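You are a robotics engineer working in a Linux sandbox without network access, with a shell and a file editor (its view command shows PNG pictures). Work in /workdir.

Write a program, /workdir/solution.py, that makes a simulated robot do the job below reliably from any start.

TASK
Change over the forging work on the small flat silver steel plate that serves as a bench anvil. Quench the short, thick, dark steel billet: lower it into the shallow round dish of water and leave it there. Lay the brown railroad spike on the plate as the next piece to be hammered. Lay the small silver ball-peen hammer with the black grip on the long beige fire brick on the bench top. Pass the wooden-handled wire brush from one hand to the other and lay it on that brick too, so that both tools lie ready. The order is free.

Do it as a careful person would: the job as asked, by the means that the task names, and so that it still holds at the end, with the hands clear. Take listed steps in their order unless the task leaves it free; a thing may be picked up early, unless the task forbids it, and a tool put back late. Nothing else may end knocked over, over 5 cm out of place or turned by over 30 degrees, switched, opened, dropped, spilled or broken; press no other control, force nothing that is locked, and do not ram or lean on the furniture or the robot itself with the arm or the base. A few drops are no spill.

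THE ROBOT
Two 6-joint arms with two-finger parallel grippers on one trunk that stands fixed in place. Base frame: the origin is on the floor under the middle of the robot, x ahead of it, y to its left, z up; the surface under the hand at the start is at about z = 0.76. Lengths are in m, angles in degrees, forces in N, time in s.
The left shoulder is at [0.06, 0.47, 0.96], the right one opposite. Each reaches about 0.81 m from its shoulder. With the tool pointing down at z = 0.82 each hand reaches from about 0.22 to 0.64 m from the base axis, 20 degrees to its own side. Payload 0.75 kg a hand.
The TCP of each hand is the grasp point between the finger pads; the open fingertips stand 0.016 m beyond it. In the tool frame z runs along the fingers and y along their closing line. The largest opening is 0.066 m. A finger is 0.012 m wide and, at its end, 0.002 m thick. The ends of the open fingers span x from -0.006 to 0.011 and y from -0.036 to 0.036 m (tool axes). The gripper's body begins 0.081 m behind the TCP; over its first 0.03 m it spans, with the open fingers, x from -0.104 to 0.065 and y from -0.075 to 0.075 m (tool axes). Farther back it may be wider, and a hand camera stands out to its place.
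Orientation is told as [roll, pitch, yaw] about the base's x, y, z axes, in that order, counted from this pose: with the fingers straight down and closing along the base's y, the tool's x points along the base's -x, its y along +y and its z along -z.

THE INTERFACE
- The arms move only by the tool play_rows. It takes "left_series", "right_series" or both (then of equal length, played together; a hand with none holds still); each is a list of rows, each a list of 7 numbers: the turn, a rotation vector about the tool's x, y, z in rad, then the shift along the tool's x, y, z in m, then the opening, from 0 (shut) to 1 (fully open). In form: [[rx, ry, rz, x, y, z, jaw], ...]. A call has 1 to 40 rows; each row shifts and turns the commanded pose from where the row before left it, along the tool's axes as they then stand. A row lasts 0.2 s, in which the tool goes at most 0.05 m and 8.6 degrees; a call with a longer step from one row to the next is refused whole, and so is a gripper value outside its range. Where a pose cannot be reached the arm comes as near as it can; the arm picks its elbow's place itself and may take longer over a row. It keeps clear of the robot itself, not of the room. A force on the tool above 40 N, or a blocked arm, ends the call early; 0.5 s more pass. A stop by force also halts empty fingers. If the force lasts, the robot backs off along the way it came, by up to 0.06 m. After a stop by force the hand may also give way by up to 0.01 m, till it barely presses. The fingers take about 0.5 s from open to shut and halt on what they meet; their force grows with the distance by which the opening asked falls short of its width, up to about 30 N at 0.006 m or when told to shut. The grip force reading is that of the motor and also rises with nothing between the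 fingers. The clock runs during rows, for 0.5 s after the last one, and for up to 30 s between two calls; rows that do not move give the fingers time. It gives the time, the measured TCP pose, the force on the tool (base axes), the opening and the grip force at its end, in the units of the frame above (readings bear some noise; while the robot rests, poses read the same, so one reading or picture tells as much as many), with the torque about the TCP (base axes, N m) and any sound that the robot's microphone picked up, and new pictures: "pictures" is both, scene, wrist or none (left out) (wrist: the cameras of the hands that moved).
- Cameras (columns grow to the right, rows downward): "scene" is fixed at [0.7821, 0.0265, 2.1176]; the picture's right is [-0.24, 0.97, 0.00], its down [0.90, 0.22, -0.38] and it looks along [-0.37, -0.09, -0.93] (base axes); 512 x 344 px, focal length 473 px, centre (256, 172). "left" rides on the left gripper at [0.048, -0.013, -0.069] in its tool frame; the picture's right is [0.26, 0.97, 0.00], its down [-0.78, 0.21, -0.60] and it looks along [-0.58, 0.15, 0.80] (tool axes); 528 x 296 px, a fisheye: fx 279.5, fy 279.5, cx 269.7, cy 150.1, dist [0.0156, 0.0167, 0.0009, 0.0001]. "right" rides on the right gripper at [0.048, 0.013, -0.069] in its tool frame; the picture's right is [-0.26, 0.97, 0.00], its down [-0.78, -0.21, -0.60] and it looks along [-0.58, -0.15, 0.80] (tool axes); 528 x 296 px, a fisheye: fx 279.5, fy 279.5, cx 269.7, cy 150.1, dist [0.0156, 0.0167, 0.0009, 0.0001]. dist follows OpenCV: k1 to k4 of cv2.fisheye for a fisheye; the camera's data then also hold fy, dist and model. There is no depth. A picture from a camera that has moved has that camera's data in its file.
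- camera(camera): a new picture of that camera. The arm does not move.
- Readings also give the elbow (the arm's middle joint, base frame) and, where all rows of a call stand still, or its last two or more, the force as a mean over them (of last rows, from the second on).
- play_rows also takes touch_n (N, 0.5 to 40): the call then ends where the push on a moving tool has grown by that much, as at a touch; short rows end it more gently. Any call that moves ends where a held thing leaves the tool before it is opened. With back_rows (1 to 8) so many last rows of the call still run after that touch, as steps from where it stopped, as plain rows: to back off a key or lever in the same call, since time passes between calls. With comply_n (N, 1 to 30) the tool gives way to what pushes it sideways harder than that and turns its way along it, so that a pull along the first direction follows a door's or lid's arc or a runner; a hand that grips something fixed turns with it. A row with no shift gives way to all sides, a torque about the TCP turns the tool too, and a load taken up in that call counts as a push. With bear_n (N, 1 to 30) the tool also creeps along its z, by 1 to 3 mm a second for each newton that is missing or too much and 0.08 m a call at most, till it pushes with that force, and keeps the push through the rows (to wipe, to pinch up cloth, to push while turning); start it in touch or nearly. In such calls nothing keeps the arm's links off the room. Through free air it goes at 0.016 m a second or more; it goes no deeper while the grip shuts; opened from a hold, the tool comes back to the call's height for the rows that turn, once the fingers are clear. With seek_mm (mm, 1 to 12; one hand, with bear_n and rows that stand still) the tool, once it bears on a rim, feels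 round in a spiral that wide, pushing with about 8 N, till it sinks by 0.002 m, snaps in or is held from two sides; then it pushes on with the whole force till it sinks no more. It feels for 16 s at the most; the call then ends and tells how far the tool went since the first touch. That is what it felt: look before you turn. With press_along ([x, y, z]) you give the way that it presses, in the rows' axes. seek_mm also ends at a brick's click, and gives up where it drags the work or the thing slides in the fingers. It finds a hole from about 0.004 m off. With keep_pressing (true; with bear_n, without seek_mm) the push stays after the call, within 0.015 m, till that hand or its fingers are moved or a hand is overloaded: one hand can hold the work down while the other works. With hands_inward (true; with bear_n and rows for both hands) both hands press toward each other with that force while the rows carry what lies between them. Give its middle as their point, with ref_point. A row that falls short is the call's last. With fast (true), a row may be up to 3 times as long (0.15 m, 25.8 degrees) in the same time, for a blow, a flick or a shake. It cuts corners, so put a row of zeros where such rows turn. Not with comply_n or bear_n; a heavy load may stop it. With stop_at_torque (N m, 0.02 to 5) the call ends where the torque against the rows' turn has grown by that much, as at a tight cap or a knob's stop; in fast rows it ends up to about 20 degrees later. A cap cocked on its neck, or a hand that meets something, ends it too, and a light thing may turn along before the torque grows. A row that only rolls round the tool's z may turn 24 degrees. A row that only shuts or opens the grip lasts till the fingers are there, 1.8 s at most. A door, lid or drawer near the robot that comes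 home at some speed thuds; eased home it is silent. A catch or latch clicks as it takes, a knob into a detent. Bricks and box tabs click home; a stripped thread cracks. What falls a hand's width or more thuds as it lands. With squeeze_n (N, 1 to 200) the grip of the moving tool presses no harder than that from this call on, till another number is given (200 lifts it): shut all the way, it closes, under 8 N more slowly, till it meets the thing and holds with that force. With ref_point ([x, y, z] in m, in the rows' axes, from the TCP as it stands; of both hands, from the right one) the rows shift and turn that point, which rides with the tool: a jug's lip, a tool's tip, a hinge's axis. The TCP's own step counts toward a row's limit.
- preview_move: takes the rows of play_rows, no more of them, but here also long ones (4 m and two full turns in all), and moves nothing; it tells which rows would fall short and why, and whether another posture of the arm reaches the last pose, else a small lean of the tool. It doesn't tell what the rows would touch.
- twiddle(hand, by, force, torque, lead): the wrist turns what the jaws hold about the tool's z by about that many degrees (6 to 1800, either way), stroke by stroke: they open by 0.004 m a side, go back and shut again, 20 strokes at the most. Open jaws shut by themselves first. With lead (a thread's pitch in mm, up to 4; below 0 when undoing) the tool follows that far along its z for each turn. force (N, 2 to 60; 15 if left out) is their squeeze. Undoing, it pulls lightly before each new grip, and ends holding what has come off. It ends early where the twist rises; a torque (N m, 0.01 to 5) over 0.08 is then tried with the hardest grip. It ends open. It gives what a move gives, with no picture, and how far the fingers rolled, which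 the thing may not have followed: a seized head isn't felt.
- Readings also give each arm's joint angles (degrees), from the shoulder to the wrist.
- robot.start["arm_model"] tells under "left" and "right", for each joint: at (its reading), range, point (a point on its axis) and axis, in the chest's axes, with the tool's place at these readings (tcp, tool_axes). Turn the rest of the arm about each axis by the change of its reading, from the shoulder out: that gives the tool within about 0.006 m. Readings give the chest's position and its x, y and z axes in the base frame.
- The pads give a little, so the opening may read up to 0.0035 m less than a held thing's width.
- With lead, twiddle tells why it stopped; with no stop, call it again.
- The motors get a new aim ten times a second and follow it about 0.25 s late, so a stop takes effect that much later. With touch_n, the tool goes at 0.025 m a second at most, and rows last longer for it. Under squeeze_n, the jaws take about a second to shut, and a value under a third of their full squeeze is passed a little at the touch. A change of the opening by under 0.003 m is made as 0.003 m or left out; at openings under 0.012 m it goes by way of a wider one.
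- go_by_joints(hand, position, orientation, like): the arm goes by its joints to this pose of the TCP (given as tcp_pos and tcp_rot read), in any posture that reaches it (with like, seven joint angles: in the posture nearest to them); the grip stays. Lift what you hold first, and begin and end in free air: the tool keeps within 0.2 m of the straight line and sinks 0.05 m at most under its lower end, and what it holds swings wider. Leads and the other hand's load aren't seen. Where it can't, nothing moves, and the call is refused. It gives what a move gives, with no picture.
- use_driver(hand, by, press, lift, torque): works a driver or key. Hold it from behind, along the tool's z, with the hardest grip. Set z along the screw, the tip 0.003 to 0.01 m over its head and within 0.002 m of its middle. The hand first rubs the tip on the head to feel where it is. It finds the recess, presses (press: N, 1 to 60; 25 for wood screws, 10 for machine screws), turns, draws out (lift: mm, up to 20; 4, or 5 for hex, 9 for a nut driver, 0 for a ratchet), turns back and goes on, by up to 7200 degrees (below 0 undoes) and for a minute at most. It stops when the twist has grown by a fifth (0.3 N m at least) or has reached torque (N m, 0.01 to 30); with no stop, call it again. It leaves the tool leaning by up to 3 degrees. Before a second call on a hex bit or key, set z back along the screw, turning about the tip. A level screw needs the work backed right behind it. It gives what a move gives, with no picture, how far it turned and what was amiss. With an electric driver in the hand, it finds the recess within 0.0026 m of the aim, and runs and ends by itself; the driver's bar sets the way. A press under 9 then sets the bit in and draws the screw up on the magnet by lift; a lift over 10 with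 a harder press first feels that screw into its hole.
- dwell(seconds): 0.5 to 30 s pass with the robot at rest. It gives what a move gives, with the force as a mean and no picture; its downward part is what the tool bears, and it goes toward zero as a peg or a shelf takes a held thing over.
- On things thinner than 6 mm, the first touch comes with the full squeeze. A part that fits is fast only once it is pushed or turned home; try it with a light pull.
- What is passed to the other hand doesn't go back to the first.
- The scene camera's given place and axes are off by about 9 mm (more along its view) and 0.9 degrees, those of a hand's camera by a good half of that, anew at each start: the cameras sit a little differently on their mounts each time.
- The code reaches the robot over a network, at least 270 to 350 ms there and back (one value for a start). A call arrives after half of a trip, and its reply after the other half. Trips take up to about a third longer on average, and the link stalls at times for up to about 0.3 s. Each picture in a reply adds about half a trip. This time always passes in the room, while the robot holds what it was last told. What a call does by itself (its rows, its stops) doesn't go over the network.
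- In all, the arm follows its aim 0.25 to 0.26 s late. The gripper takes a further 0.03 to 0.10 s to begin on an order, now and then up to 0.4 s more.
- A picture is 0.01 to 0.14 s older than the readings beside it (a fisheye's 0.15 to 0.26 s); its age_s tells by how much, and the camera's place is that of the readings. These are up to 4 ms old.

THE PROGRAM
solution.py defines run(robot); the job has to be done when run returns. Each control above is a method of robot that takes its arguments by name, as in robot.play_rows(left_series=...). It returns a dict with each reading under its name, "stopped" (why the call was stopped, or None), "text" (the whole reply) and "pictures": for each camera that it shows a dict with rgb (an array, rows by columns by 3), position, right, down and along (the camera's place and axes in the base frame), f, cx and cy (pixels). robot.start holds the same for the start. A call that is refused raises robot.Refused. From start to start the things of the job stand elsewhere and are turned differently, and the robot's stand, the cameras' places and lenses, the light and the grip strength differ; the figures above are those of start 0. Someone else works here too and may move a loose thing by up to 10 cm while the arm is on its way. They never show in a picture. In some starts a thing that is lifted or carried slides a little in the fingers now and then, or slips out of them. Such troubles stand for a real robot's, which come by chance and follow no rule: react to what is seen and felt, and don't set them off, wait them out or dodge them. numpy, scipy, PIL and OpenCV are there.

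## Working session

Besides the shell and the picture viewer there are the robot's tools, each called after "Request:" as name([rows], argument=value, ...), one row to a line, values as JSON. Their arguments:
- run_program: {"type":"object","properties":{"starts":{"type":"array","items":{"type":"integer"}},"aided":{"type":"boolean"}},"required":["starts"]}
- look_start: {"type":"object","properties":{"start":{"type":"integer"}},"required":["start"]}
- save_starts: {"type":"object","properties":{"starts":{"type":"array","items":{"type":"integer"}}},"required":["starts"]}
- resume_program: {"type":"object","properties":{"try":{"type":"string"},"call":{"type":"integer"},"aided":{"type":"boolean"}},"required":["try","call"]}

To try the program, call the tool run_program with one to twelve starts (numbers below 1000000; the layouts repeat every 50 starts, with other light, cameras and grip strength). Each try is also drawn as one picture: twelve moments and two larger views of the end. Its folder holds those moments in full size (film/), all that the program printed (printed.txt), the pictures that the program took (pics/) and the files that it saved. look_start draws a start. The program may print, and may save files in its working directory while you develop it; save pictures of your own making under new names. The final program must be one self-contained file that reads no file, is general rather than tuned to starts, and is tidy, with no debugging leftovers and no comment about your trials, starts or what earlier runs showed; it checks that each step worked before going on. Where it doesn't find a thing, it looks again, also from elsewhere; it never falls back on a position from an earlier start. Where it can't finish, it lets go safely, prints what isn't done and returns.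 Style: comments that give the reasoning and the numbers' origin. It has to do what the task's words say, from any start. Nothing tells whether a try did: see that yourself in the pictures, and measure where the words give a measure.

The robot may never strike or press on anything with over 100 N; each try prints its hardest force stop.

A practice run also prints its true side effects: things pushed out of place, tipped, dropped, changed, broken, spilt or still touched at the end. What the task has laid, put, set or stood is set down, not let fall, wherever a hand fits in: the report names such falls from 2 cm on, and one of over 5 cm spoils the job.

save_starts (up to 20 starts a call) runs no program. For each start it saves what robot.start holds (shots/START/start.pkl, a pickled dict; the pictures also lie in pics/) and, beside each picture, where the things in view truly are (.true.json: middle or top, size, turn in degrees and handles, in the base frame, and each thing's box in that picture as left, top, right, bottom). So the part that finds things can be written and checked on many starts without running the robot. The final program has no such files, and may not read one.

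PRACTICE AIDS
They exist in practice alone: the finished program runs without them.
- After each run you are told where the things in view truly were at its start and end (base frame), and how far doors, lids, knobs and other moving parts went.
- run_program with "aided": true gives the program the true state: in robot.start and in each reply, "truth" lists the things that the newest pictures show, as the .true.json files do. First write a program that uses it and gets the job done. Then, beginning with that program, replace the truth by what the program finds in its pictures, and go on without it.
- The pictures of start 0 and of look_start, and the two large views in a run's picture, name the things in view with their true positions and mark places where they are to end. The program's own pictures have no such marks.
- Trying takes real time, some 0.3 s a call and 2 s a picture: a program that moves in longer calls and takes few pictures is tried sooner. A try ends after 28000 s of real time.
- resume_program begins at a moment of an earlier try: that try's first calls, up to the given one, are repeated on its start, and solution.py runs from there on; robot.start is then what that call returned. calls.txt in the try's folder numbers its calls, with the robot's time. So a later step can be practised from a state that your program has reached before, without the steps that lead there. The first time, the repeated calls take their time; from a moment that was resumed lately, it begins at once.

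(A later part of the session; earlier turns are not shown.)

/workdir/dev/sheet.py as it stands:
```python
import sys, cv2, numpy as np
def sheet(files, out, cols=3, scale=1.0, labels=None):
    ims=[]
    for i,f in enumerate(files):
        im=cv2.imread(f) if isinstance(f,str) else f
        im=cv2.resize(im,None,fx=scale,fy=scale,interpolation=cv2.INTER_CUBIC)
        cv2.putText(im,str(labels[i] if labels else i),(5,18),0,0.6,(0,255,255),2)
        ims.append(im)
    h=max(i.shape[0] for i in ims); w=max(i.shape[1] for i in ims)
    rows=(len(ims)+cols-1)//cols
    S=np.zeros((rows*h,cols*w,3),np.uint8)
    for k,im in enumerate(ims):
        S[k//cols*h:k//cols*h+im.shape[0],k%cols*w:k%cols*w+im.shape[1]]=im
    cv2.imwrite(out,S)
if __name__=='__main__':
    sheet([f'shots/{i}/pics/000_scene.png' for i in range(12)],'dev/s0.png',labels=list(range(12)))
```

```bash
cd /workdir/dev && cat parts/p5_arm.py parts/p6_cell.py
```

```text
# ---------------------------------------------------------------------- arms

# Step lengths per row of 0.2 s: an empty hand, a loaded one, and close to things.
BRISK, STEADY, GENTLE = 0.035, 0.022, 0.012
JAW_ROOM = 9 * MM  # between each open pad and the thing; the hand gets within 3 mm of its aim
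# At 0.55 N per mm, a lead within these limits lets a blocked hand press with 25 N at most.
LEAD_LIMITS = (-0.03, -0.03, -0.018, -0.1, -0.1, -0.1), (0.03, 0.03, 0.06, 0.1, 0.1, 0.1)


class Arm:
    """One arm, told where to go in true poses.

    The soft joints come to rest up to 10 mm short, and 25 mm more under the billet. So the command
    is kept ahead of the wanted reading by a `lead`, which `settle` learns from what is missing.
    """

    def __init__(self, cell, hand):
        self.cell, self.hand, self.chain = cell, hand, cell.map.chains[hand]
        self.command, self.lead = read_pose(cell.reply, hand), np.zeros(6)
        self.goal, self.opening = self.pose(), FULL_OPEN
        self.load = None
        self.engaged = False  # whether the fingers are down among the things
        # Behind the bench and turned inward, the hand leaves the scene camera a clear view.
        side = np.sign(self.chain.shoulder[1])
        self.rest_pose = pose_at(0.09, 0.22 * side, 1.02, -80 * DEG * side)

    def pose(self):
        return self.cell.map.hand_pose(self.cell.reply, self.hand)

    def width(self):
        return self.cell.reply[self.hand + "_grip_width"]

    def load_pose(self, pose=None):
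        """Pose of the thing in the hand, with the hand where it is or at `pose`."""
        return compose(self.pose() if pose is None else pose, relative(self.load.grip, pose_at()))

    def solve(self, pose):
        return self.chain.inverse(pose[:3] - self.cell.map[self.hand, "shift"], axes_of(pose) * TOOL)

    def rows_along(self, poses, step):
        """Rows through the poses, within the limits of 0.05 m and 8.6 degrees, and the last command.

        A change of the lead is spread over rows too: as a jump it would read as a force.
        """
        rows, (tcp, tool) = [], self.command
        for pose in poses:
            q = self.solve(pose)
            if q is None:
                raise Trouble(f"the {self.hand} hand's way is out of reach")
            aim, axes = self.chain.forward(q - self.cell.map[self.hand, "joints"])[:2]
            shift = aim + self.lead[:3] - tcp
            spin = tool.T @ turn_between(tool, turn(self.lead[3:]) @ axes)
            count = int(max(np.linalg.norm(shift) / (1.4 * step), np.linalg.norm(spin) / (8.5 * DEG))) + 1
            for _ in range(count):
                rows.append([*(spin / count).tolist(), *(shift @ tool / count).tolist(), self.opening / FULL_OPEN])
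                tool = tool @ turn(spin / count)
            tcp = tcp + shift
        return rows, (tcp, tool)

    def play(self, rows):
        """Play rows; gives why they were stopped, or None. Notices a load that has left the hand."""
        fell_short = False
        for first in range(0, len(rows), 40):
            reply = self.cell.reply = self.cell.robot.play_rows(**{self.hand + "_series": rows[first:first + 40]})
            fell_short |= "out of reach" in reply["text"]
            if reply["stopped"]:
                break
        tcp, tool = read_pose(reply, self.hand)
        if reply["stopped"]:
            self.command, self.goal = (tcp, tool), self.pose()
        elif fell_short:  # the robot has cut the command back to what it could reach
            self.command = tcp + self.lead[:3], turn(self.lead[3:]) @ tool
        if self.load and self.width() < 0.4 * self.load.shape.width:
            name = self.load.name
            self.cell.lose(name, self.load_pose())
            self.load, self.lead = None, np.zeros(6)
            raise Trouble(f"the {name} has slipped out of the {self.hand} hand")
        return reply["stopped"]

    def wait_rows(self, count):
        return [[0.0] * 6 + [self.opening / FULL_OPEN]] * count

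    def move(self, target, step=BRISK):
        """Go to a pose. Far out, friction can read as 40 N and stop the arm; it then goes on from there.

        Empty fingers that are stopped down among the things have met one, and don't press on.
        """
        for _ in range(1 if self.engaged and not self.load else 4):
            rows, self.command = self.rows_along(self.chain.path(self.goal, target, step), step)
            self.goal = target.copy()
            stopped = self.play(rows + self.wait_rows(2))
            if not stopped:
                return
            if "force" not in stopped:
                break
        raise Trouble(f"the {self.hand} hand is held up")

    def settle(self, tolerance):
        """Correct the lead, three times at most, till the hand is within the tolerance of its goal."""
        for _ in range(3):
            pose = self.pose()
            miss = np.r_[(self.goal - pose)[:3], turn_between(axes_of(pose), axes_of(self.goal))]
            if np.linalg.norm(miss * [1, 1, 1, 0.1, 0.1, 0.1]) < tolerance:
                return
            self.lead = np.clip(self.lead + miss, *LEAD_LIMITS)
            self.move(self.goal, GENTLE)

    def land(self, height):
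        """Lower the load till it rests, which should be at this TCP height; gives how much higher it was.

        A change in the joints' friction reads like a touch, so the force is no guide. The load rests
        when the hand stops following: the soft arm then presses with 4 N more for each step of 8 mm.
        """
        self.move(self.goal - pose_at(z=28 * MM), GENTLE / 2)  # takes up the friction's 20 mm of slack
        stalls = 0
        while self.goal[2] > height - 64 * MM and self.pose()[2] > height - 25 * MM:
            before = self.pose()[2]
            self.move(self.goal - pose_at(z=8 * MM), GENTLE / 2)
            stalls = stalls + 1 if before - self.pose()[2] < 3 * MM else 0
            if stalls > (self.pose()[2] > height + 10 * MM):  # an early stall has to hold twice
                break
        self.lead = np.zeros(6)
        self.move(self.pose(), GENTLE)  # stop pressing, or the fingers would sink as they open
        return self.pose()[2] - height

    def set_jaws(self, opening):
        self.opening = float(min(opening, FULL_OPEN))
        if self.play(self.wait_rows(3)):  # a stop halts the fingers on their way
            self.play(self.wait_rows(3))

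    def withdraw(self):
        """Open just enough, and draw the fingers straight up."""
        self.load = None
        self.set_jaws(max(self.opening, self.width() + 2 * JAW_ROOM))
        self.move(self.goal + pose_at(z=0.06), GENTLE)
        self.engaged = False


# What a hand holds; `grip` is the hand's pose as seen from the thing.
Load = namedtuple("Load", "name shape grip")


# ------------------------------------------------------------------- looking

WORK_AREA = np.array([(0.2, -0.56), (0.74, 0.52)])  # the part of the bench that the arms reach
SHIFT = 0.12                                        # someone may move a thing by 0.1 m
# Doubt about a thing just found, lying level or leaning on another.
LEVEL = np.diag([3 * MM, 3 * MM, 0.3 * MM, 2 * DEG, 0.1 * DEG, 0.1 * DEG])
LEANING = np.diag([5 * MM, 5 * MM, 4 * MM, 2 * DEG, 3 * DEG, 3 * DEG])
# Share of the visible outline that has to be found: midway between what each thing gets in clear
# view (0.4 to 0.85) and what its likeliest double gets (0.1 to 0.3).
CONVINCING = {"brick": 0.36, "dish": 0.36, "plate": 0.42, "billet": 0.36, "spike": 0.27, "hammer": 0.28, "brush": 0.35}


def is_level(pose):
    """Whether a thing lies flat on the bench or on one of the holders."""
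    return abs(pose[4]) < 1.5 * DEG and min(abs(pose[2] - BENCH_Z - floor) for floor in FLOORS.values()) < 3 * MM


def square(reach):
    return np.array([(-reach, -reach), (reach, reach)])


class Cell:
    """The robot's latest reply, its arms, and what its cameras tell about the things."""

    def __init__(self, robot):
        self.robot, self.reply, self.map = robot, robot.start, Map(robot.start)
        self.arms = [Arm(self, hand) for hand in HANDS]
        self.expected = set()  # things that should lie at or near where the map last had them
        self.fallen = set()    # things that may no longer lie in their usual way
        self.unused_cameras = set(HANDS)
        for hand in HANDS:
            self.map.fit_mount(self.reply, hand)

    def other(self, arm):
        return self.arms[arm is self.arms[0]]

    def picture(self, camera):
        self.reply = {**self.reply, **self.robot.camera(camera=camera)}
        # At the start the dark fingers may have been seen against the robot's dark stand.
        if camera in self.unused_cameras:
            self.unused_cameras.remove(camera)
            self.map.fit_mount(self.reply, camera)
        return self.map.view(self.reply, camera)

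    def views(self, *cameras):
        """New pictures, with the robot and what it holds masked out."""
        views = [self.picture(camera) for camera in cameras]
        for view in views:
            for arm in self.arms:
                if arm.load:
                    view.hide_balls(arm.load.shape.body(arm.load_pose()))
            view.balance_colours()
        return views

    def things(self):
        """Shape and pose of each thing that is known, on the bench or in a hand."""
        held = {arm.load.name: (arm.load.shape, arm.load_pose()) for arm in self.arms if arm.load}
        return {**held, **{name: (shape, self.map[name]) for name, shape in self.map.shapes.items()}}

    def note(self, name, shape, pose, view=None):
        self.map.put(name, shape, pose, LEVEL if is_level(pose) else LEANING, view)
        self.expected.add(name)

    def forget(self, name):
        self.map.shapes.pop(name, None)

    def lose(self, name, pose):
        """A thing has slipped out of a hand at this pose; it will be sought round there."""
        self.note(name, SHAPES[name][0], pose)
        self.forget(name)
        self.fallen.add(name)

    def has_stayed(self, name, pose):
        return np.linalg.norm((self.map[name] - pose)[:2]) < 10 * MM

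    def depth_in(self, holder, points):
        """How far the outermost of the points is inside the holder's outline."""
        if holder not in self.map.shapes:
            return -np.inf
        return -self.map.shapes[holder].outside(self.map[holder], np.atleast_2d(points)).max()

    def beneath(self, shape, pose):
        """What a thing at this pose would be resting on."""
        return next((holder for holder in FLOORS if self.depth_in(holder, shape.centre(pose)) > 0), "bench")

    def resting(self, name, shape, pose):
        """A thing's pose once it has sunk onto what is under it.

        It balances on the two supports, one on each side of its centre of mass, that hold that centre highest.
        """
        along = np.arange(shape.points[:, 0].min(), shape.points[:, 0].max(), 3 * MM)
        axis = to_base(pose, np.outer(along, (1, 0, 0)))
        under = [below.surface(self.map[other], axis) for other, below in self.map.shapes.items() if other != name]
        heights = np.max([0 * along, *under], axis=0) - np.interp(along, *shape.belly)
        tail, head = along < shape.balance, along > shape.balance
        rises = (heights[head] - heights[tail, None]) / (along[head] - along[tail, None])
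        middles = heights[tail, None] + rises * (shape.balance - along[tail, None])
        rise = np.clip(rises.flat[middles.argmax()], -0.7, 0.7)
        return pose_at(*pose[:2], BENCH_Z + middles.max() - rise * shape.balance, pose[3], np.arcsin(rise))

    def share_shown(self, views, shape, pose):
        points = to_base(pose, shape.points)
        return np.any([view.shows(points) for view in views], axis=0).mean()

    def convincing(self, name, views, found, shape, pose):
        """A mistake hardly falls just where the thing is expected, so there a thing in shadow passes too."""
        expected = name in self.expected and np.linalg.norm((pose - self.map[name])[:2]) < 15 * MM
        share = self.share_shown(views, shape, pose)
        return found > CONVINCING[name] * (0.55 * max(share, 0.35) if expected else max(share, 0.6))

    def only(self, name, views):
        """The views without the other things' edges, since an edge belongs to one thing only."""
        for other, shape in self.map.shapes.items():
            if other != name:
                views = [view.without(to_base(self.map[other], shape.points)) for view in views]
        return views

    def match(self, name, views, shape, floor, area):
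        """Sweep an area at one height; a match that wouldn't rest there is sought again as it would lie."""
        found, pose = sweep(views, shape, pose_at(z=BENCH_Z + floor), *area)
        for _ in range(4):
            rest = self.resting(name, shape, pose) if name in GOALS else pose
            if abs(rest[2] - pose[2]) < 3 * MM and abs(rest[4] - pose[4]) < 2 * DEG:
                return found, rest
            found, pose = sweep(views, shape, rest, *square(0.04))
        return 0, pose

    def search(self, name, views, area):
        """Look for a thing in an area, in all the ways that it may lie, on the bench or on another thing."""
        views, options = self.only(name, views), []
        shapes = SHAPES[name] if name in self.fallen else SHAPES[name][:1]
        for holder, shape in product(FLOORS if name in GOALS else ["bench"], shapes):
            low, high = area
            if holder != "bench":
                if holder not in self.map.shapes:
                    continue
                near = self.map[holder][:2] + square(self.map.shapes[holder].radius + shape.balance)
                low, high = np.maximum(low, near[0]), np.minimum(high, near[1])
            if (high > low).all():
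                found, pose = self.match(name, views, shape, FLOORS[holder], (low, high))
                if self.convincing(name, views, found, shape, pose):
                    options.append((found * len(shape.points), shape, pose))
        if options:
            self.note(name, *max(options, key=lambda option: option[0])[1:], views[0])
        return bool(options)

    def still_there(self, name, views):
        """Whether a thing shows at its known place, and nowhere round it clearly better."""
        shape, known, views = self.map.shapes[name], self.map[name], self.only(name, views)
        found, pose = sweep(views, shape, known, *square(10 * MM), 5 * DEG)
        self.map.loosen(name, np.diag(0.7 * wrap(pose - known)))
        rival = sweep(views, shape, known, *square(SHIFT), 20 * DEG)[0]
        return found > 0.88 * rival and self.convincing(name, views, found, shape, pose)

    def refine(self, views):
        """Sharpen the map and the calibration with all the known things that the pictures show."""
        for view in views:
            names = [name for name, shape in self.map.shapes.items()
                     if self.share_shown([view], shape, self.map[name]) > 0.2]
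            if names:
                fit = self.map.fit(view, names)
                self.map.keep(fit, [name for name in names if fit.support[name] > 0.33])

    def take_stock(self, views):
        """Check the places of all things that the pictures show, and look for those that are missing."""
        for name, shape in list(self.map.shapes.items()):
            if self.share_shown(views, shape, self.map[name]) > 0.4:
                if not is_level(self.map[name]) or not self.still_there(name, views):
                    self.forget(name)
        # Lowest first: a thing that was last known in the air has fallen on top of the others.
        for name in sorted(SHAPES, key=lambda name: self.map[name][2]):
            if name not in self.things():
                self.search(name, views, self.map[name][:2] + square(SHIFT) if name in self.expected else WORK_AREA)
        self.refine(views)
```

```bash
cd /workdir/dev && cat parts/p3_view.py parts/p4_align.py
```

```text
# ------------------------------------------------------------------ pictures

def sample(image, pixels):
    """Bilinear values of an image at an array of pixel positions; 0 outside it."""
    flat = pixels.reshape(-1, 2).astype(np.float32)
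    padded = np.vstack([flat, np.zeros((-len(flat) % 512, 2), np.float32)]).reshape(-1, 512, 2)
    values = cv2.remap(image, padded, None, cv2.INTER_LINEAR)
    return values.reshape(-1, *image.shape[2:])[:len(flat)].reshape(*pixels.shape[:-1], *image.shape[2:])


def slopes(image, blur):
    """Gradient (d/dcolumn, d/drow), scaled so that a sharp step of height h reads about h."""
    smooth = cv2.GaussianBlur(image, (0, 0), blur)
    scale = 2.5 * np.hypot(blur, 0.8) / 8
    return np.dstack([cv2.Sobel(smooth, -1, 1, 0, scale=scale), cv2.Sobel(smooth, -1, 0, 1, scale=scale)])


def edge_votes(slope, normals, sign):
    """From -1 to 1: how well the gradients agree with an edge that has these outward normals.

    Steps well over 0.12 (12 % in brightness) all count alike, so that a hard shadow edge
    doesn't outweigh the fainter true edge beside it, while stains count for little.
    """
    across = slope[..., 0] * normals[..., 0] + slope[..., 1] * normals[..., 1]
    along = slope[..., 0] * normals[..., 1] - slope[..., 1] * normals[..., 0]
    power = across ** 2 + along ** 2 + 0.12 ** 2
    return np.where(sign, -across * np.abs(across), across ** 2 - along ** 2) / power


class View:
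    """One picture, its lens, and which of its pixels show the bench rather than the robot."""

    def __init__(self, picture):
        self.picture = picture
        self.position = np.array(picture["position"], float)
        self.axes = Rotation.from_matrix(np.array([picture[k] for k in ("right", "down", "along")]).T).as_matrix()
        # Logarithms make the steps at edges independent of exposure and colour cast.
        red, green, blue = np.moveaxis(np.log(picture["rgb"].astype(np.float32) + 12), -1, 0)
        light = (red + green + blue) / 3
        self.channels = [light, light + 1.7 * (red - blue)]
        # Bristles vary in all directions at once, over twice as much as plain edges and shadows do.
        self.specks = np.sqrt(np.abs(cv2.cornerMinEigenVal(light, 5))) / (0.04 if "dist" in picture else 0.085)
        self.colours = np.dstack([light, red - blue, green - (red + blue) / 2])
        self.clear = np.zeros(light.shape, np.float32)
        self.clear[3:-3, 3:-3] = 1

    def project(self, points, position, axes):
        """Pixels of base-frame points; position and axes may be stacks of camera poses."""
        lens = self.picture
        x, y, z = np.moveaxis((points - position[..., None, :]) @ axes, -1, 0)
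        if "dist" in lens:
            radius = np.hypot(x, y) + 1e-9
            angle = np.arctan2(radius, z)
            scale = angle * np.polyval([*lens["dist"][::-1], 1], angle ** 2) / radius
        else:
            scale = 1 / np.maximum(z, 1e-3)
        return np.stack([lens["cx"] + lens["f"] * x * scale, lens["cy"] + lens.get("fy", lens["f"]) * y * scale], -1)

    def project_edges(self, points, tangents, position, axes):
        """Pixels of edge points, and the unit normals there (outward, for faces seen from above)."""
        pixels = self.project(points, position, axes)
        ahead = self.project(points + tangents * MM, position, axes) - pixels
        ahead /= np.linalg.norm(ahead, axis=-1, keepdims=True) + 1e-9
        return pixels, np.stack([-ahead[..., 1], ahead[..., 0]], -1)

    def hide_polygon(self, pixels):
        polygon = [np.clip(pixels, -4000, 4000).astype(np.int32)]
        cv2.fillPoly(self.clear, polygon, 0)
        cv2.polylines(self.clear, polygon, True, 0, 8)

    def hide_balls(self, balls):
        centres = self.project(balls[:, :3], self.position, self.axes)
        sines = np.minimum(balls[:, 3] / np.linalg.norm(balls[:, :3] - self.position, axis=1), 1)
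        for (column, row), radius in zip(centres, self.picture["f"] * np.arcsin(sines)):
            cv2.circle(self.clear, (round(column), round(row)), int(radius) + 1, 0, -1)

    def without(self, points):
        """A copy in which the edges through these points don't count."""
        view = copy(self)
        view.clear = self.clear.copy()
        view.hide_balls(np.c_[points, np.full(len(points), 3 * MM)])
        return view

    def shows(self, points):
        return sample(self.clear, self.project(points, self.position, self.axes)) > 0.99

    def balance_colours(self):
        """Count colours from that of the bench, which fills most of the working area."""
        grid = np.stack(np.meshgrid(np.arange(0.25, 0.66, 0.01), np.arange(-0.45, 0.45, 0.01), BENCH_Z), -1)
        grid = grid.reshape(-1, 3)
        pixels = self.project(grid[self.shows(grid)], self.position, self.axes)
        self.colours -= np.median(sample(self.colours, pixels) if len(pixels) > 50 else self.colours[::9, 9], axis=0)

    def likeness(self, pixels, colour):
        """From 0 to 1: how much pixels look like a colour. Lightness counts little, for the shadows."""
        misfit = (((sample(self.colours, pixels) - colour) / np.float32([0.4, 0.12, 0.06])) ** 2).sum(-1)
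        return np.where(np.isnan(misfit), 1 - 1 / (1 + sample(self.specks, pixels) ** 4), 1 / (1 + misfit ** 2))


def sweep(views, shape, frame, low, high, swing=np.pi):
    """The best place of a shape on the xy plane of a frame: between two corners, turned by `swing` at most.

    The pictures are redrawn as a map of the plane of each outline, where the outline has its true
    size wherever it lies; all places and turns are then tried. An edge counts as far as the colour
    4 mm inside it is right. Gives the share of the outline that was found, and the pose.
    """
    cell, bins = 2 * MM, 32
    pad = int(shape.radius / cell) + 2
    rows, cols = (round((b - a) / cell) + 1 for a, b in zip(low, high))
    x, y = np.meshgrid(*(a + cell * np.arange(-pad, n + pad) for a, n in zip(low, (rows, cols))), indexing="ij")
    directions = np.arange(bins) * 2 * np.pi / bins
    normals = np.stack([np.cos(directions), np.sin(directions)], -1).astype(np.float32)
    maps = []
    for o in shape.outlines:
        plane = to_base(frame, np.dstack([x, y, np.full_like(x, o.points[0, 2])]))
        total, seen_by = np.zeros((bins, *x.shape), np.float32), 0
        for view in views:
            pixels = view.project(plane, view.position, view.axes)
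            slope = slopes(sample(cv2.GaussianBlur(view.channels[o.channel], (0, 0), 0.6), pixels), 0.8)
            like = cv2.blur(view.likeness(pixels, o.colour), (2, 2))
            clear = cv2.erode(sample(view.clear, pixels), np.ones((3, 3)))
            for layer, normal in zip(total, normals):
                votes = edge_votes(slope, normal[::-1], o.sign)
                inside = np.roll(like, np.round(2 * normal).astype(int), (0, 1))
                layer += clear * (2 * inside - 1 if np.isnan(o.colour[0]) else np.minimum(votes, votes * inside))
            seen_by = seen_by + clear
        maps.append(total / np.maximum(seen_by, 1))
    best, pose, swing = -np.inf, None, min(swing, shape.period / 2)
    for yaw in np.arange(-swing, swing + 1e-6, 2.5 * DEG):
        total, rot = np.zeros((rows, cols), np.float32), turn(UP * yaw)[:2]
        for o, votes in zip(shape.outlines, maps):
            cells = np.round(o.points @ rot.T / cell).astype(int) + pad
            facing = np.round((np.arctan2(o.normals[:, 1], o.normals[:, 0]) + yaw) * bins / 2 / np.pi)
            for (i, j), k in zip(cells, facing.astype(int) % bins):
                total += votes[k, i:i + rows, j:j + cols]
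        i, j = np.unravel_index(total.argmax(), total.shape)
        if total[i, j] > best:
            best, pose = total[i, j], pose_at(low[0] + i * cell, low[1] + j * cell, 0, yaw)
    return best / len(shape.points), compose(frame, pose)


class EdgeFit:
    """Fits a model's edges to a picture.

    `edges(ys)` gives the pixels and outward normals of the model's edge points for a stack of
    parameter vectors; the parameters have mean 0 and the covariance `prior` before the fit.
    """

    def __init__(self, view, edges, channel, sign, prior):
        self.view, self.edges, self.channel, self.sign, self.prior = view, edges, channel, sign, prior
        self.y = np.zeros(len(prior))
        self.information = np.zeros_like(prior)

    def slopes(self, blur):
        return [slopes(image, blur) for image in self.view.channels]

    def read(self, fields, pixels):
        return np.where((self.channel == LIGHT)[:, None], sample(fields[LIGHT], pixels), sample(fields[WARM], pixels))

    def search(self):
        """Random search over the prior, from a blurred picture to a sharp one."""
        random = np.random.default_rng(0)
        root = np.linalg.cholesky(self.prior)

        def draw(count):
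            return random.normal(size=(count, len(root))) @ root.T

        reach = np.median(np.linalg.norm(self.edges(draw(40))[0] - self.edges(self.y[None])[0], axis=-1))
        ys = draw(int(np.clip(100 * reach, 300, 3000))) * 1.2
        for blur in (4, 3, 2.2, 1.6, 1.2, 1):
            if blur > max(reach / 2, 1.2):
                continue
            fields, score = self.slopes(blur), []
            for part in np.array_split(ys, len(ys) // 300 + 1):
                pixels, normals = self.edges(part)
                votes = edge_votes(self.read(fields, pixels), normals, self.sign)
                score.append(((votes - 0.1) * sample(self.view.clear, pixels)).sum(1))
            # Among equally good fits the one nearer the prior's middle wins.
            score = np.concatenate(score) - 0.3 * (np.linalg.solve(root, ys.T) ** 2).sum(0)
            best = ys[np.argsort(-score)[:20]]
            ys = np.vstack([best, np.repeat(best, 20, axis=0) + draw(400) * min(0.5, 1.3 * blur / reach)])
        self.y = best[0]

    def refine(self, use=True):
        """Gauss-Newton on the distances to the nearest edges; notes which points found one."""
        fields, steps = self.slopes(0.8), np.sqrt(np.diag(self.prior)) * 0.01
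        prior_information = np.linalg.inv(self.prior)
        for window in (3.5, 3, 2.5, 2, 2):
            pixels, normals = self.edges(np.vstack([self.y, self.y + np.diag(steps)]))
            jacobian = ((pixels[1:] - pixels[0]) * normals[0]).sum(-1).T / steps
            offsets = np.arange(-window, window + 0.1, 0.25)
            line = pixels[0] + offsets[:, None, None] * normals[0]
            slope = self.read(fields, line)
            rise = -(slope * normals[0]).sum(-1)
            strength = np.where(self.sign, rise, np.abs(rise))
            peak = np.zeros(strength.shape, bool)
            peak[1:-1] = (strength[1:-1] > strength[:-2]) & (strength[1:-1] >= strength[2:])
            votes = np.maximum(edge_votes(slope, normals[0], self.sign), 0) * peak
            nearest = (votes / (1 + (offsets[:, None] / window) ** 2)).argmax(0)
            miss = offsets[nearest]
            self.visible = sample(self.view.clear, line).min(0) > 0.99
            self.votes = votes[nearest, np.arange(len(miss))] * self.visible / (1 + (miss / 1.5) ** 4)
            # Neighbouring points err alike, so each counts as if it were good to 1.2 px only.
            weight = self.votes * use / 1.2 ** 2
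            self.information = jacobian.T @ (jacobian * weight[:, None])
            self.y = self.y + np.linalg.solve(self.information + prior_information,
                                              jacobian.T @ (weight * miss) - prior_information @ self.y)


# Corners of the open finger on the tool's +y side as the hand camera sees it (tool axes, mm):
# far end of the outer edge, the two corners of the tip, far end of the inner edge.
FINGER = np.array([(18.3, 54.5, -30), (8.8, 34.5, 16), (-1, 33, 16), (-18.4, 38, -30)]) * MM
MOUNT_SPREAD = np.array([0.4 * DEG] * 3 + [4 * MM, 4 * MM, 5 * MM])  # "a good half" of 9 mm and 0.9 degrees


def finger_edges():
    shares = (np.linspace(0.15, 0.97, 24), np.linspace(0.2, 0.8, 8), np.linspace(0.03, 1.2, 24))
    points = np.vstack([a + np.outer(t, b - a) for a, b, t in zip(FINGER, FINGER[1:], shares)])
    tangents = np.vstack([[(b - a) / np.linalg.norm(b - a)] * len(t) for a, b, t in zip(FINGER, FINGER[1:], shares)])
    return np.vstack([points, points * [1, -1, 1]]), np.vstack([tangents, tangents * [-1, 1, -1]])


class Map:
    """Where the things are, and how far the arms and cameras are from what they report.

    The arms' readings are off by several degrees, which offsets at the six joints explain well.
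    One Kalman filter holds those offsets, the cameras' mounts and the things' poses,
    so every picture of known things also sharpens the hand-eye calibration.
    """

    def __init__(self, start):
        self.chains = {hand: Chain(start, hand) for hand in HANDS}
        self.slots, spreads = {}, []
        blocks = {"scene": [0.8 * DEG] * 3 + [10 * MM, 10 * MM, 16 * MM]}
        for hand in HANDS:
            blocks[hand, "joints"] = np.array([1.5, 1.2, 1.2, 3, 3, 3.5]) * DEG
            blocks[hand, "shift"] = [8 * MM] * 3
            blocks[hand, "mount"] = MOUNT_SPREAD
        blocks.update({name: [1.0] * 6 for name in SHAPES})
        for key, spread in blocks.items():
            self.slots[key] = slice(len(spreads), len(spreads) + len(spread))
            spreads += list(spread)
        self.x, self.cov = np.zeros(len(spreads)), np.diag(np.square(spreads))
        self.shapes = {}   # how each thing lies, for those whose place is known
        self.mounts = {}   # nominal pose of each hand camera in its tool frame
        for hand in HANDS:
            view, (tcp, tool) = View(start["pictures"][hand]), read_pose(start, hand)
            self.mounts[hand] = (view.position - tcp) @ tool, tool.T @ view.axes
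            # The joint offsets turn the tool by degrees but move its TCP by millimetres only.
            q = self.chains[hand].read(start)
            slope = self.jacobian(lambda x: self.tool_pose(hand, q, x)[0])
            self.absorb(slope, np.eye(3) * (3 * MM) ** 2, np.zeros(3), np.zeros((3, 3)))

    def __getitem__(self, key):
        return self.x[self.slots[key]].copy()

    def jacobian(self, function):
        middle = function(self.x)
        return np.array([(function(self.x + step) - middle) / 1e-5 for step in np.eye(len(self.x)) * 1e-5]).T

    def absorb(self, slope, noise, y, after):
        """Take in that y = slope (x - self.x) + noise came out as y, with the covariance `after`."""
        before = slope @ self.cov @ slope.T + noise
        gain = np.linalg.solve(before, slope @ self.cov).T
        self.x = self.x + gain @ y
        self.cov = self.cov - gain @ (before - after) @ gain.T
        self.cov = (self.cov + self.cov.T) / 2

    def tool_pose(self, hand, q, x=None):
        """True TCP and tool axes at the joint readings q."""
        x = self.x if x is None else x
        tcp, tool, _, _ = self.chains[hand].forward(q + x[self.slots[hand, "joints"]])
        return tcp + x[self.slots[hand, "shift"]], tool

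    def mount(self, hand, error):
        position, axes = self.mounts[hand]
        return position + error[..., 3:], turn(error[..., :3]) @ axes

    def camera_pose(self, view, x):
        if view.name == "scene":
            error = x[self.slots["scene"]]
            return view.told[0] + error[3:], turn(error[:3]) @ view.told[1]
        tcp, tool = self.tool_pose(view.name, self.chains[view.name].read(view.reply), x)
        position, axes = self.mount(view.name, x[self.slots[view.name, "mount"]])
        return tcp + tool @ position, tool @ axes

    def fit_mount(self, reply, hand):
        """Find the camera's place on its hand from the dark, fully open fingers in its picture."""
        view, (points, tangents) = View(reply["pictures"][hand]), finger_edges()
        view.channels[LIGHT] *= -1
        slot = self.slots[hand, "mount"]
        fit = EdgeFit(view, lambda ys: view.project_edges(points, tangents, *self.mount(hand, self.x[slot] + ys)),
                      np.full(len(points), LIGHT), np.ones(len(points)), self.cov[slot, slot].copy())
        fit.search()
        fit.refine()
        support = fit.votes.sum() / max(fit.visible.sum(), 1)
        if support > 0.5:
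            after = np.linalg.inv(fit.information / 2 + np.linalg.inv(fit.prior))
            self.absorb(np.eye(len(self.x))[slot], 0, fit.y, after)
        return support

    def hand_pose(self, reply, hand):
        tcp, tool = self.tool_pose(hand, self.chains[hand].read(reply))
        return pose_of(tcp, tool * TOOL)

    def arm_balls(self, reply, hand):
        return np.vstack([hand_balls(self.hand_pose(reply, hand), reply[hand + "_grip_width"]),
                          self.chains[hand].link_balls(self.chains[hand].read(reply))])

    def view(self, reply, name):
        """A picture of a reply, with its camera's calibrated pose and the robot masked out."""
        view = View(reply["pictures"][name])
        view.name, view.reply, view.told = name, reply, (view.position, view.axes)
        view.position, view.axes = self.camera_pose(view, self.x)
        for hand in HANDS:
            if hand == name:
                self.hide_fingers(view, reply[hand + "_grip_width"])
            else:
                view.hide_balls(self.arm_balls(reply, hand))
        return view

    def hide_fingers(self, view, width):
        outer, tip, heel, inner = FINGER - [0, (FULL_OPEN - width) / 2, 0]
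        # Once the jaws leave their stop, the fingers' bosses rise over the outer edge, up to the tips' level.
        outer = tip + 1.5 * (outer - tip) if width > 0.06 else tip + [0, 0.3, 0]
        corners = np.array([outer, tip, heel, heel + 1.8 * (inner - heel), (-0.03, 0.2, -0.09), (0.03, 0.2, -0.06)])
        rim = np.vstack([np.linspace(a, b, 12) for a, b in zip(corners, np.roll(corners, -1, axis=0))])
        for side in (1, -1):
            view.hide_polygon(view.project(rim * [1, side, 1], *self.mount(view.name, self[view.name, "mount"])))

    def put(self, name, shape, pose, spread, view=None):
        """Start a thing's estimate afresh; found in `view`, it shares that camera's error too."""
        slot = self.slots[name]
        self.x[slot], self.shapes[name] = pose, shape
        link = np.eye(len(self.x))
        link[slot] = 0
        if view is not None:
            middle = to_base(pose, UP * shape.top)
            ray = (middle - view.position) @ view.axes

            def foot(x):
                position, axes = self.camera_pose(view, x)
                down = axes @ ray
                hit = position + down * (middle[2] - position[2]) / down[2]
                return pose_at(*hit[:2], yaw=turn_between(view.axes, axes)[2])

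            link[slot] = self.jacobian(foot)
        self.cov = link @ self.cov @ link.T
        self.loosen(name, spread)

    def loosen(self, name, spread):
        """Add doubt about a thing's pose; each row of `spread` is one way in which it may be off."""
        self.cov[self.slots[name], self.slots[name]] += spread.T @ spread

    def fit(self, view, names):
        """Fit the named things and the camera to a picture together; nothing is kept yet."""
        shapes, poses = [self.shapes[name] for name in names], np.array([self[name] for name in names])
        owner, channel, sign, *colour = np.vstack([[(i, o.channel, o.sign, *o.colour)] * len(o.points)
                                                   for i, shape in enumerate(shapes) for o in shape.outlines]).T

        def edges(ys, inset=0):
            points, tangents = [], []
            for shape, pose in zip(shapes, np.swapaxes(poses + ys[:, 6:].reshape(len(ys), -1, 6), 0, 1)):
                axes = np.swapaxes(axes_of(pose), 1, 2)
                points.append((shape.points - inset * shape.normals) @ axes + pose[:, None, :3])
                tangents.append(np.cross(UP, shape.normals) @ axes)
            return view.project_edges(np.hstack(points), np.hstack(tangents),
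                                      view.position + ys[:, 3:6], turn(ys[:, :3]) @ view.axes)

        def seen(x):
            position, axes = self.camera_pose(view, x)
            return np.concatenate([turn_between(view.axes, axes), position, *(x[self.slots[n]] for n in names)])

        # What the filter's model leaves out: sag and play in the arm, and the outlines' own errors.
        slack = [0.01 * DEG] * 3 + [0.1 * MM] * 3 if view.name == "scene" else [0.25 * DEG] * 3 + [1.2 * MM] * 3
        slack += [0.8 * MM, 0.8 * MM, 0.5 * MM, 0.4 * DEG, 0.2 * DEG, 0.2 * DEG] * len(names)
        slope, noise = self.jacobian(seen), np.diag(np.square(slack))
        fit = EdgeFit(view, edges, channel, sign, slope @ self.cov @ slope.T + noise)
        fit.search()
        fit.refine()
        votes = fit.votes * view.likeness(edges(fit.y[None], 4 * MM)[0][0], np.transpose(colour))
        fit.slope, fit.noise, fit.owner = slope, noise, np.array(names)[owner.astype(int)]
        fit.support = {n: votes[fit.owner == n].sum() / max(fit.visible[fit.owner == n].sum(), 10) for n in names}
        return fit

    def keep(self, fit, names):
        """Update the filter from a fit, with the edges of the named things only."""
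        fit.refine(np.isin(fit.owner, names))
        self.absorb(fit.slope, fit.noise, fit.y, np.linalg.inv(fit.information + np.linalg.inv(fit.prior)))
        fit.view.position, fit.view.axes = self.camera_pose(fit.view, self.x)
```

```bash
cd /workdir/dev && cat t_noway.py; echo ------; cat dbg.py; echo ------; cat drop.py; echo -----; cat ed.py; echo -----; cat replay.py; cat tr.sh
```

```text
from replay import *
from sheet import sheet
import re
CASES=[('023_start51','brush'),('023_start56','brush'),('023_start61','hammer'),('023_start64','brush'),('023_start71','brush'),('022_start54','brush'),('021_start10','hammer'),('021_start11','hammer'),('021_start18','billet'),('023_start53','spike'),('023_start67','brush')]
def case(run,name,which=1):
    L=pickle.load(open(f'../runs/{run}/log.pkl','rb')); tr=open(f'../runs/{run}/trace.txt').read().split('\n')
    idx=[int(l.split()[0]) for l in tr if f'no way was found to take the {name}' in l]
    i=idx[min(which,len(idx)-1)]
    i=max(k for k in range(i+1) if L[k][1].get('pictures') and 'scene' in L[k][1]['pictures'])
    if run[:3]<'023':
        st=L[i][1]['state']; 
        if st[1].get('brush') in('shape1','shape2'): st[1]['brush']='shape%d'%(int(st[1]['brush'][5])+1)
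    c,v=view_at(L,i); c.fallen={name}; c.take_stock([v])
    passed=any('> deliver right' in l and 'hand_over' in ''.join(tr[:k]) and int(l.split()[0])<i for k,l in enumerate(tr))
    return c,v,passed
if __name__=='__main__':
    ims=[];lab=[];out=[]
    for run,name in CASES:
        c,v,passed=case(run,name)
        out.append((run,name,c.map.x.copy(),{n:SHAPES[n].index(s) for n,s in c.map.shapes.items()},passed,c.reply))
        im=overlay(c,v,3); u=v.project(c.map[name][:3],v.position,v.axes)*3
        im=cv2.copyMakeBorder(im,300,300,300,300,0)[int(u[1])+120:int(u[1])+480,int(u[0])+120:int(u[0])+480]
        ims.append(im); lab.append(run[:3]+run[9:]+' '+name+str(SHAPES[name].index(c.map.shapes[name]) if name in c.map.shapes else None))
        print(run,name,np.round(np.r_[c.map[name][:3]*1000,c.map[name][3:]/DEG]),passed)
    pickle.dump(out,open('noway.pkl','wb')); sheet(ims,'a.png',cols=4,labels=lab)
------


import pickle as _pk, time as _time, traceback as _tb
np.set_printoptions(suppress=True, linewidth=220, precision=1)
_N={'brick':'large fire brick','dish':'flux dish','plate':'steel plate','billet':'steel billet','brush':'wire brush','spike':'railroad spike','hammer':'ball-peen hammer'}
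_S={}
def _p(P): return None if P is None else '['+' '.join(f'{v:.0f}' for v in np.r_[P[:3]*1000,np.degrees(P[3:])])+']'
def _f(a):
    if isinstance(a,Arm): return a.hand
    if isinstance(a,np.ndarray) and a.shape==(6,): return _p(a)
    if isinstance(a,(float,np.floating)): return f'{a:.3g}'
    if isinstance(a,Load): return f'Load({a.name},{_p(a.grip)})'
    if isinstance(a,Way): return f'Way({a.cost:.1f},{_f(a.arm)},{_p(a.grip)},{_p(a.place)})'
    if isinstance(a,View): return a.name
    if isinstance(a,Shape): return 'shape%d'%[k for v in SHAPES.values() for k,s in enumerate(v) if s is a][0]
    if isinstance(a,(list,tuple)): return '('+','.join(map(_f,a))+')' if len(a)<8 else f'<{len(a)}>'
    return str(a)[:40].replace('\n','')
def _say(*a): _S['trace'].append(f"{len(_S['log'])-1:3d} t{_S['log'][-1][1].get('t',0):.0f} "+' '.join(map(str,a)))
def _trace(cls,name,before=False):
    fn=getattr(cls,name)
    def w(self,*a,**k):
        if before: _say('>',name,*map(_f,a))
        r=fn(self,*a,**k)
        if not before: _say(' ',name,*map(_f,a),'->',_f(r))
        return r
    setattr(cls,name,w)
for _n in ('survey','transfer','grasp','deliver','hand_over','look_for','set_down'): _trace(Job,_n,True)
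for _c,_n in ((Planner,'best_pick'),(Planner,'best_pass'),(Job,'choose'),(Arm,'land'),(Planner,'stand_off')): _trace(_c,_n)
_st=Cell.still_there; _sw=sweep
def sweep(*a): r=_sw(*a); _S['sw0']=_S.get('sw'); _S['sw']=r; return r
def _still(self,name,views):
    k=self.map[name]; r=_st(self,name,views); f,p=_S['sw0']; g,q=_S['sw']; sh=self.share_shown(views,self.map.shapes[name],p)
    _S['still'].append((name,[v.name for v in views],f,g,sh,r))
    if not r or f/max(sh,.01)<CONVINCING[name]*.7: _say('  still',name,_f(views),r,f'found {f:.2f} rival {g:.2f} share {sh:.2f}',_p(k),_p(q))
    return r
Cell.still_there=_still
_se=Cell.search
def _search(self,name,views,area):
    r=_se(self,name,views,area); _say('  search',name,_f(views),r,*((_f(self.map.shapes[name]),_p(self.map[name])) if r else ()),'last %.2f'%_S['sw'][0]); return r
Cell.search=_search
class _Proxy:
    def __init__(s,robot): s.r=robot; s.start=robot.start; s.Refused=robot.Refused
    def __getattr__(s,n):
        fn=getattr(s.r,n)
        def w(**k):
            r=fn(**k); j=_S.get('job'); q={**r,'args':k}
            if j and r.get('pictures'): q['state']=(j.map.x.copy(),{n:_f(v) for n,v in j.map.shapes.items()},{a.hand:a.load and (a.load.name,a.load.grip) for a in j.cell.arms})
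            if j: q['goal']={a.hand:a.goal.copy() for a in j.cell.arms}
            _S['log'].append((n,q))
            if r.get('stopped') and 'as was asked' not in r['stopped']: _say('STOP',r['stopped'])
            for key in r:
                if 'reach' in key: _say('SHORT',key[:6],r[key])
                if 'sound' in key or 'heard' in key: _say('SOUND',r[key])
            if j and r.get('truth'):
                for a in j.cell.arms:
                    for t in r['truth']:
                        if a.load and t['name']==_N[a.load.name]:
                            P=a.load_pose(); _say('    held',a.hand,a.load.name,_p(P),'true',t['centre'],t['yaw'],t['tilt'],t['foot_top_z'],'w',a.width())
            return r
        return w
_print=print
def print(*a): _say('PRINT',*a); _print(*a)
def run(robot):
    _S.update(log=[('start',robot.start)],trace=[],still=[]); t0=_time.time()
    try:
        _S['job']=j=Job(_Proxy(robot)); j.run()
    except Exception: _say(_tb.format_exc()); raise
    finally:
        import resource; _say('cpu',round(_time.process_time()),'wall',round(_time.time()-t0),'MB',resource.getrusage(resource.RUSAGE_SELF).ru_maxrss//1024)
        _pk.dump(_S['log'],open('log.pkl','wb')); _pk.dump(_S['still'],open('still.pkl','wb')); open('trace.txt','w').write('\n'.join(_S['trace'])+'\n')
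------

_mv=Arm.move
def _move(self,target,step=BRISK):
    if 'drops' not in _S:
        g=_S['rng']=np.random.default_rng(int(abs(_S['log'][0][1]['left_tcp_pos'][0])*1e6+abs(_S['log'][0][1]['right_tcp_pos'][1])*1e4+_S['log'][0][1]['pictures']['scene']['f']*100))
        _S['drops']={str(n):(str(g.choice(['lift','carry','carry'])),round(g.uniform(.15,1),2),str(g.choice(HANDS))) for n in ['brush',g.choice(['hammer','billet','spike'])]}
        _say('DROPS',_S['drops'])
    d=self.load and _S['drops'].get(self.load.name)
    if d and (self.load.name!='brush' or self.hand==d[2]):
        lateral=np.linalg.norm((target-self.goal)[:2])>.04
        if lateral or d[0]=='lift':
            del _S['drops'][self.load.name]
            path=self.chain.path(self.goal,target,.005)
            _mv(self,path[int((d[1] if lateral else 1)*(len(path)-1))],step)
            _say('FORCED DROP',self.load.name,_p(self.load_pose()))
            self.set_jaws(self.width()+.008); self.set_jaws(0)
            _say('DROP DID NOT EMPTY THE HAND')
    return _mv(self,target,step)
Arm.move=_move
-----
def sub(p,a,b,n=1):
    p='/workdir/dev/'+p; s=open(p).read(); assert s.count(a)>=1,(p,a); assert n!=1 or s.count(a)==1,(p,a,s.count(a)); open(p,'w').write(s.replace(a,b))
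def cut(p,a,b,new):
    p='/workdir/dev/'+p; s=open(p).read(); i=s.index(a); j=s.index(b,i) if b else len(s); open(p,'w').write(s[:i]+new+s[j:])
P1,P2,P3,P4,P5,P6,P7,P8=['parts/'+n+'.py' for n in 'p1_geometry p2_shapes p3_view p4_align p5_arm p6_cell p7_plan p8_job'.split()]
-----
from common import *
def cell_at(L,i):
    """A Cell whose map state is that logged at picture call i."""
    class R: start=L[0][1]
    c=Cell(R); c.unused_cameras=set(); c.expected=set(SHAPES)
    r={}
    for m,q in L[:i+1]: r={**r,**q}
    x,shapes,loads=L[i][1]['state']
    c.map.x=x.copy(); c.map.shapes={n:SHAPES[n][int(v[5:])] for n,v in shapes.items()}
    c.reply=r
    for a in c.arms:
        l=loads[a.hand]
        if l: a.load=Load(l[0],SHAPES[l[0]][0],l[1])
    return c
def view_at(L,i,c=None,show_load=False):
    c=c or cell_at(L,i)
    class R:
        @staticmethod
        def camera(camera): return L[i][1]
    c.robot=R
    return c,c.views(list(L[i][1]['pictures'])[0])[0]
def overlay(c,v,scale=2,names=None,poses=None):
    im=v.picture['rgb'][...,::-1].copy(); im=cv2.resize(im,None,fx=scale,fy=scale,interpolation=cv2.INTER_CUBIC)
    m=cv2.resize(v.clear,None,fx=scale,fy=scale)<.5; im[m]=im[m]//4*3+[60,0,0]
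    items=[(s,c.map[n],(0,255,0)) for n,s in c.map.shapes.items() if not names or n in names]+(poses or [])
    for s,p,col in items:
        for q in v.project(to_base(p,s.points[::2]),v.position,v.axes):
            if np.isfinite(q).all() and abs(q).max()<3000: cv2.circle(im,(int((q[0]+.5)*scale),int((q[1]+.5)*scale)),1,col,-1)
    return im
#!/bin/bash
# tr.sh RUN from-pattern n : compact trace
awk -v p="$2" '$0~p{f=1} f' ../runs/$1/trace.txt | grep -v "best_pick\|best_pass\|    held\|> survey" | sed 's/(the readings are from.*//; s/; the commanded.*//' | cut -c1-170 | head -${3:-20}
```

```bash
cd /workdir/dev && sed -i 's/u=v.project(c.map\[name\]\[:3\],v.position,v.axes)\*3/u=v.project(c.map[name][:3],v.position,v.axes)[0]*3/' t_noway.py && time python3 t_noway.py
```

```text
023_start51 brush [371.  24. 760. -93.  -0.  -0.] False
023_start56 brush [455. -81. 761.  14. -10.   3.] True
023_start61 hammer [ 379. -220.  760.   40.   -0.    0.] True
023_start64 brush [559. -51. 823. 157.   6.  16.] True
023_start71 brush [366.   5. 856. -90. -32. -17.] False
022_start54 brush [ 511. -323.  760.  -15.   -0.    0.] True
021_start10 hammer [ 399. -296.  760.  103.    0.   -0.] True
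021_start11 hammer [ 376. -230.  760.   63.    0.   -0.] True
021_start18 billet [453. 120. 904.  -8.   6.   1.] True
023_start53 spike [371.  61. 738.  86.  21. -13.] True
023_start67 brush [ 501. -312.  893.   17.    1.   -4.] True
real	0m20.255s
user	0m26.363s
sys	0m0.985s
```

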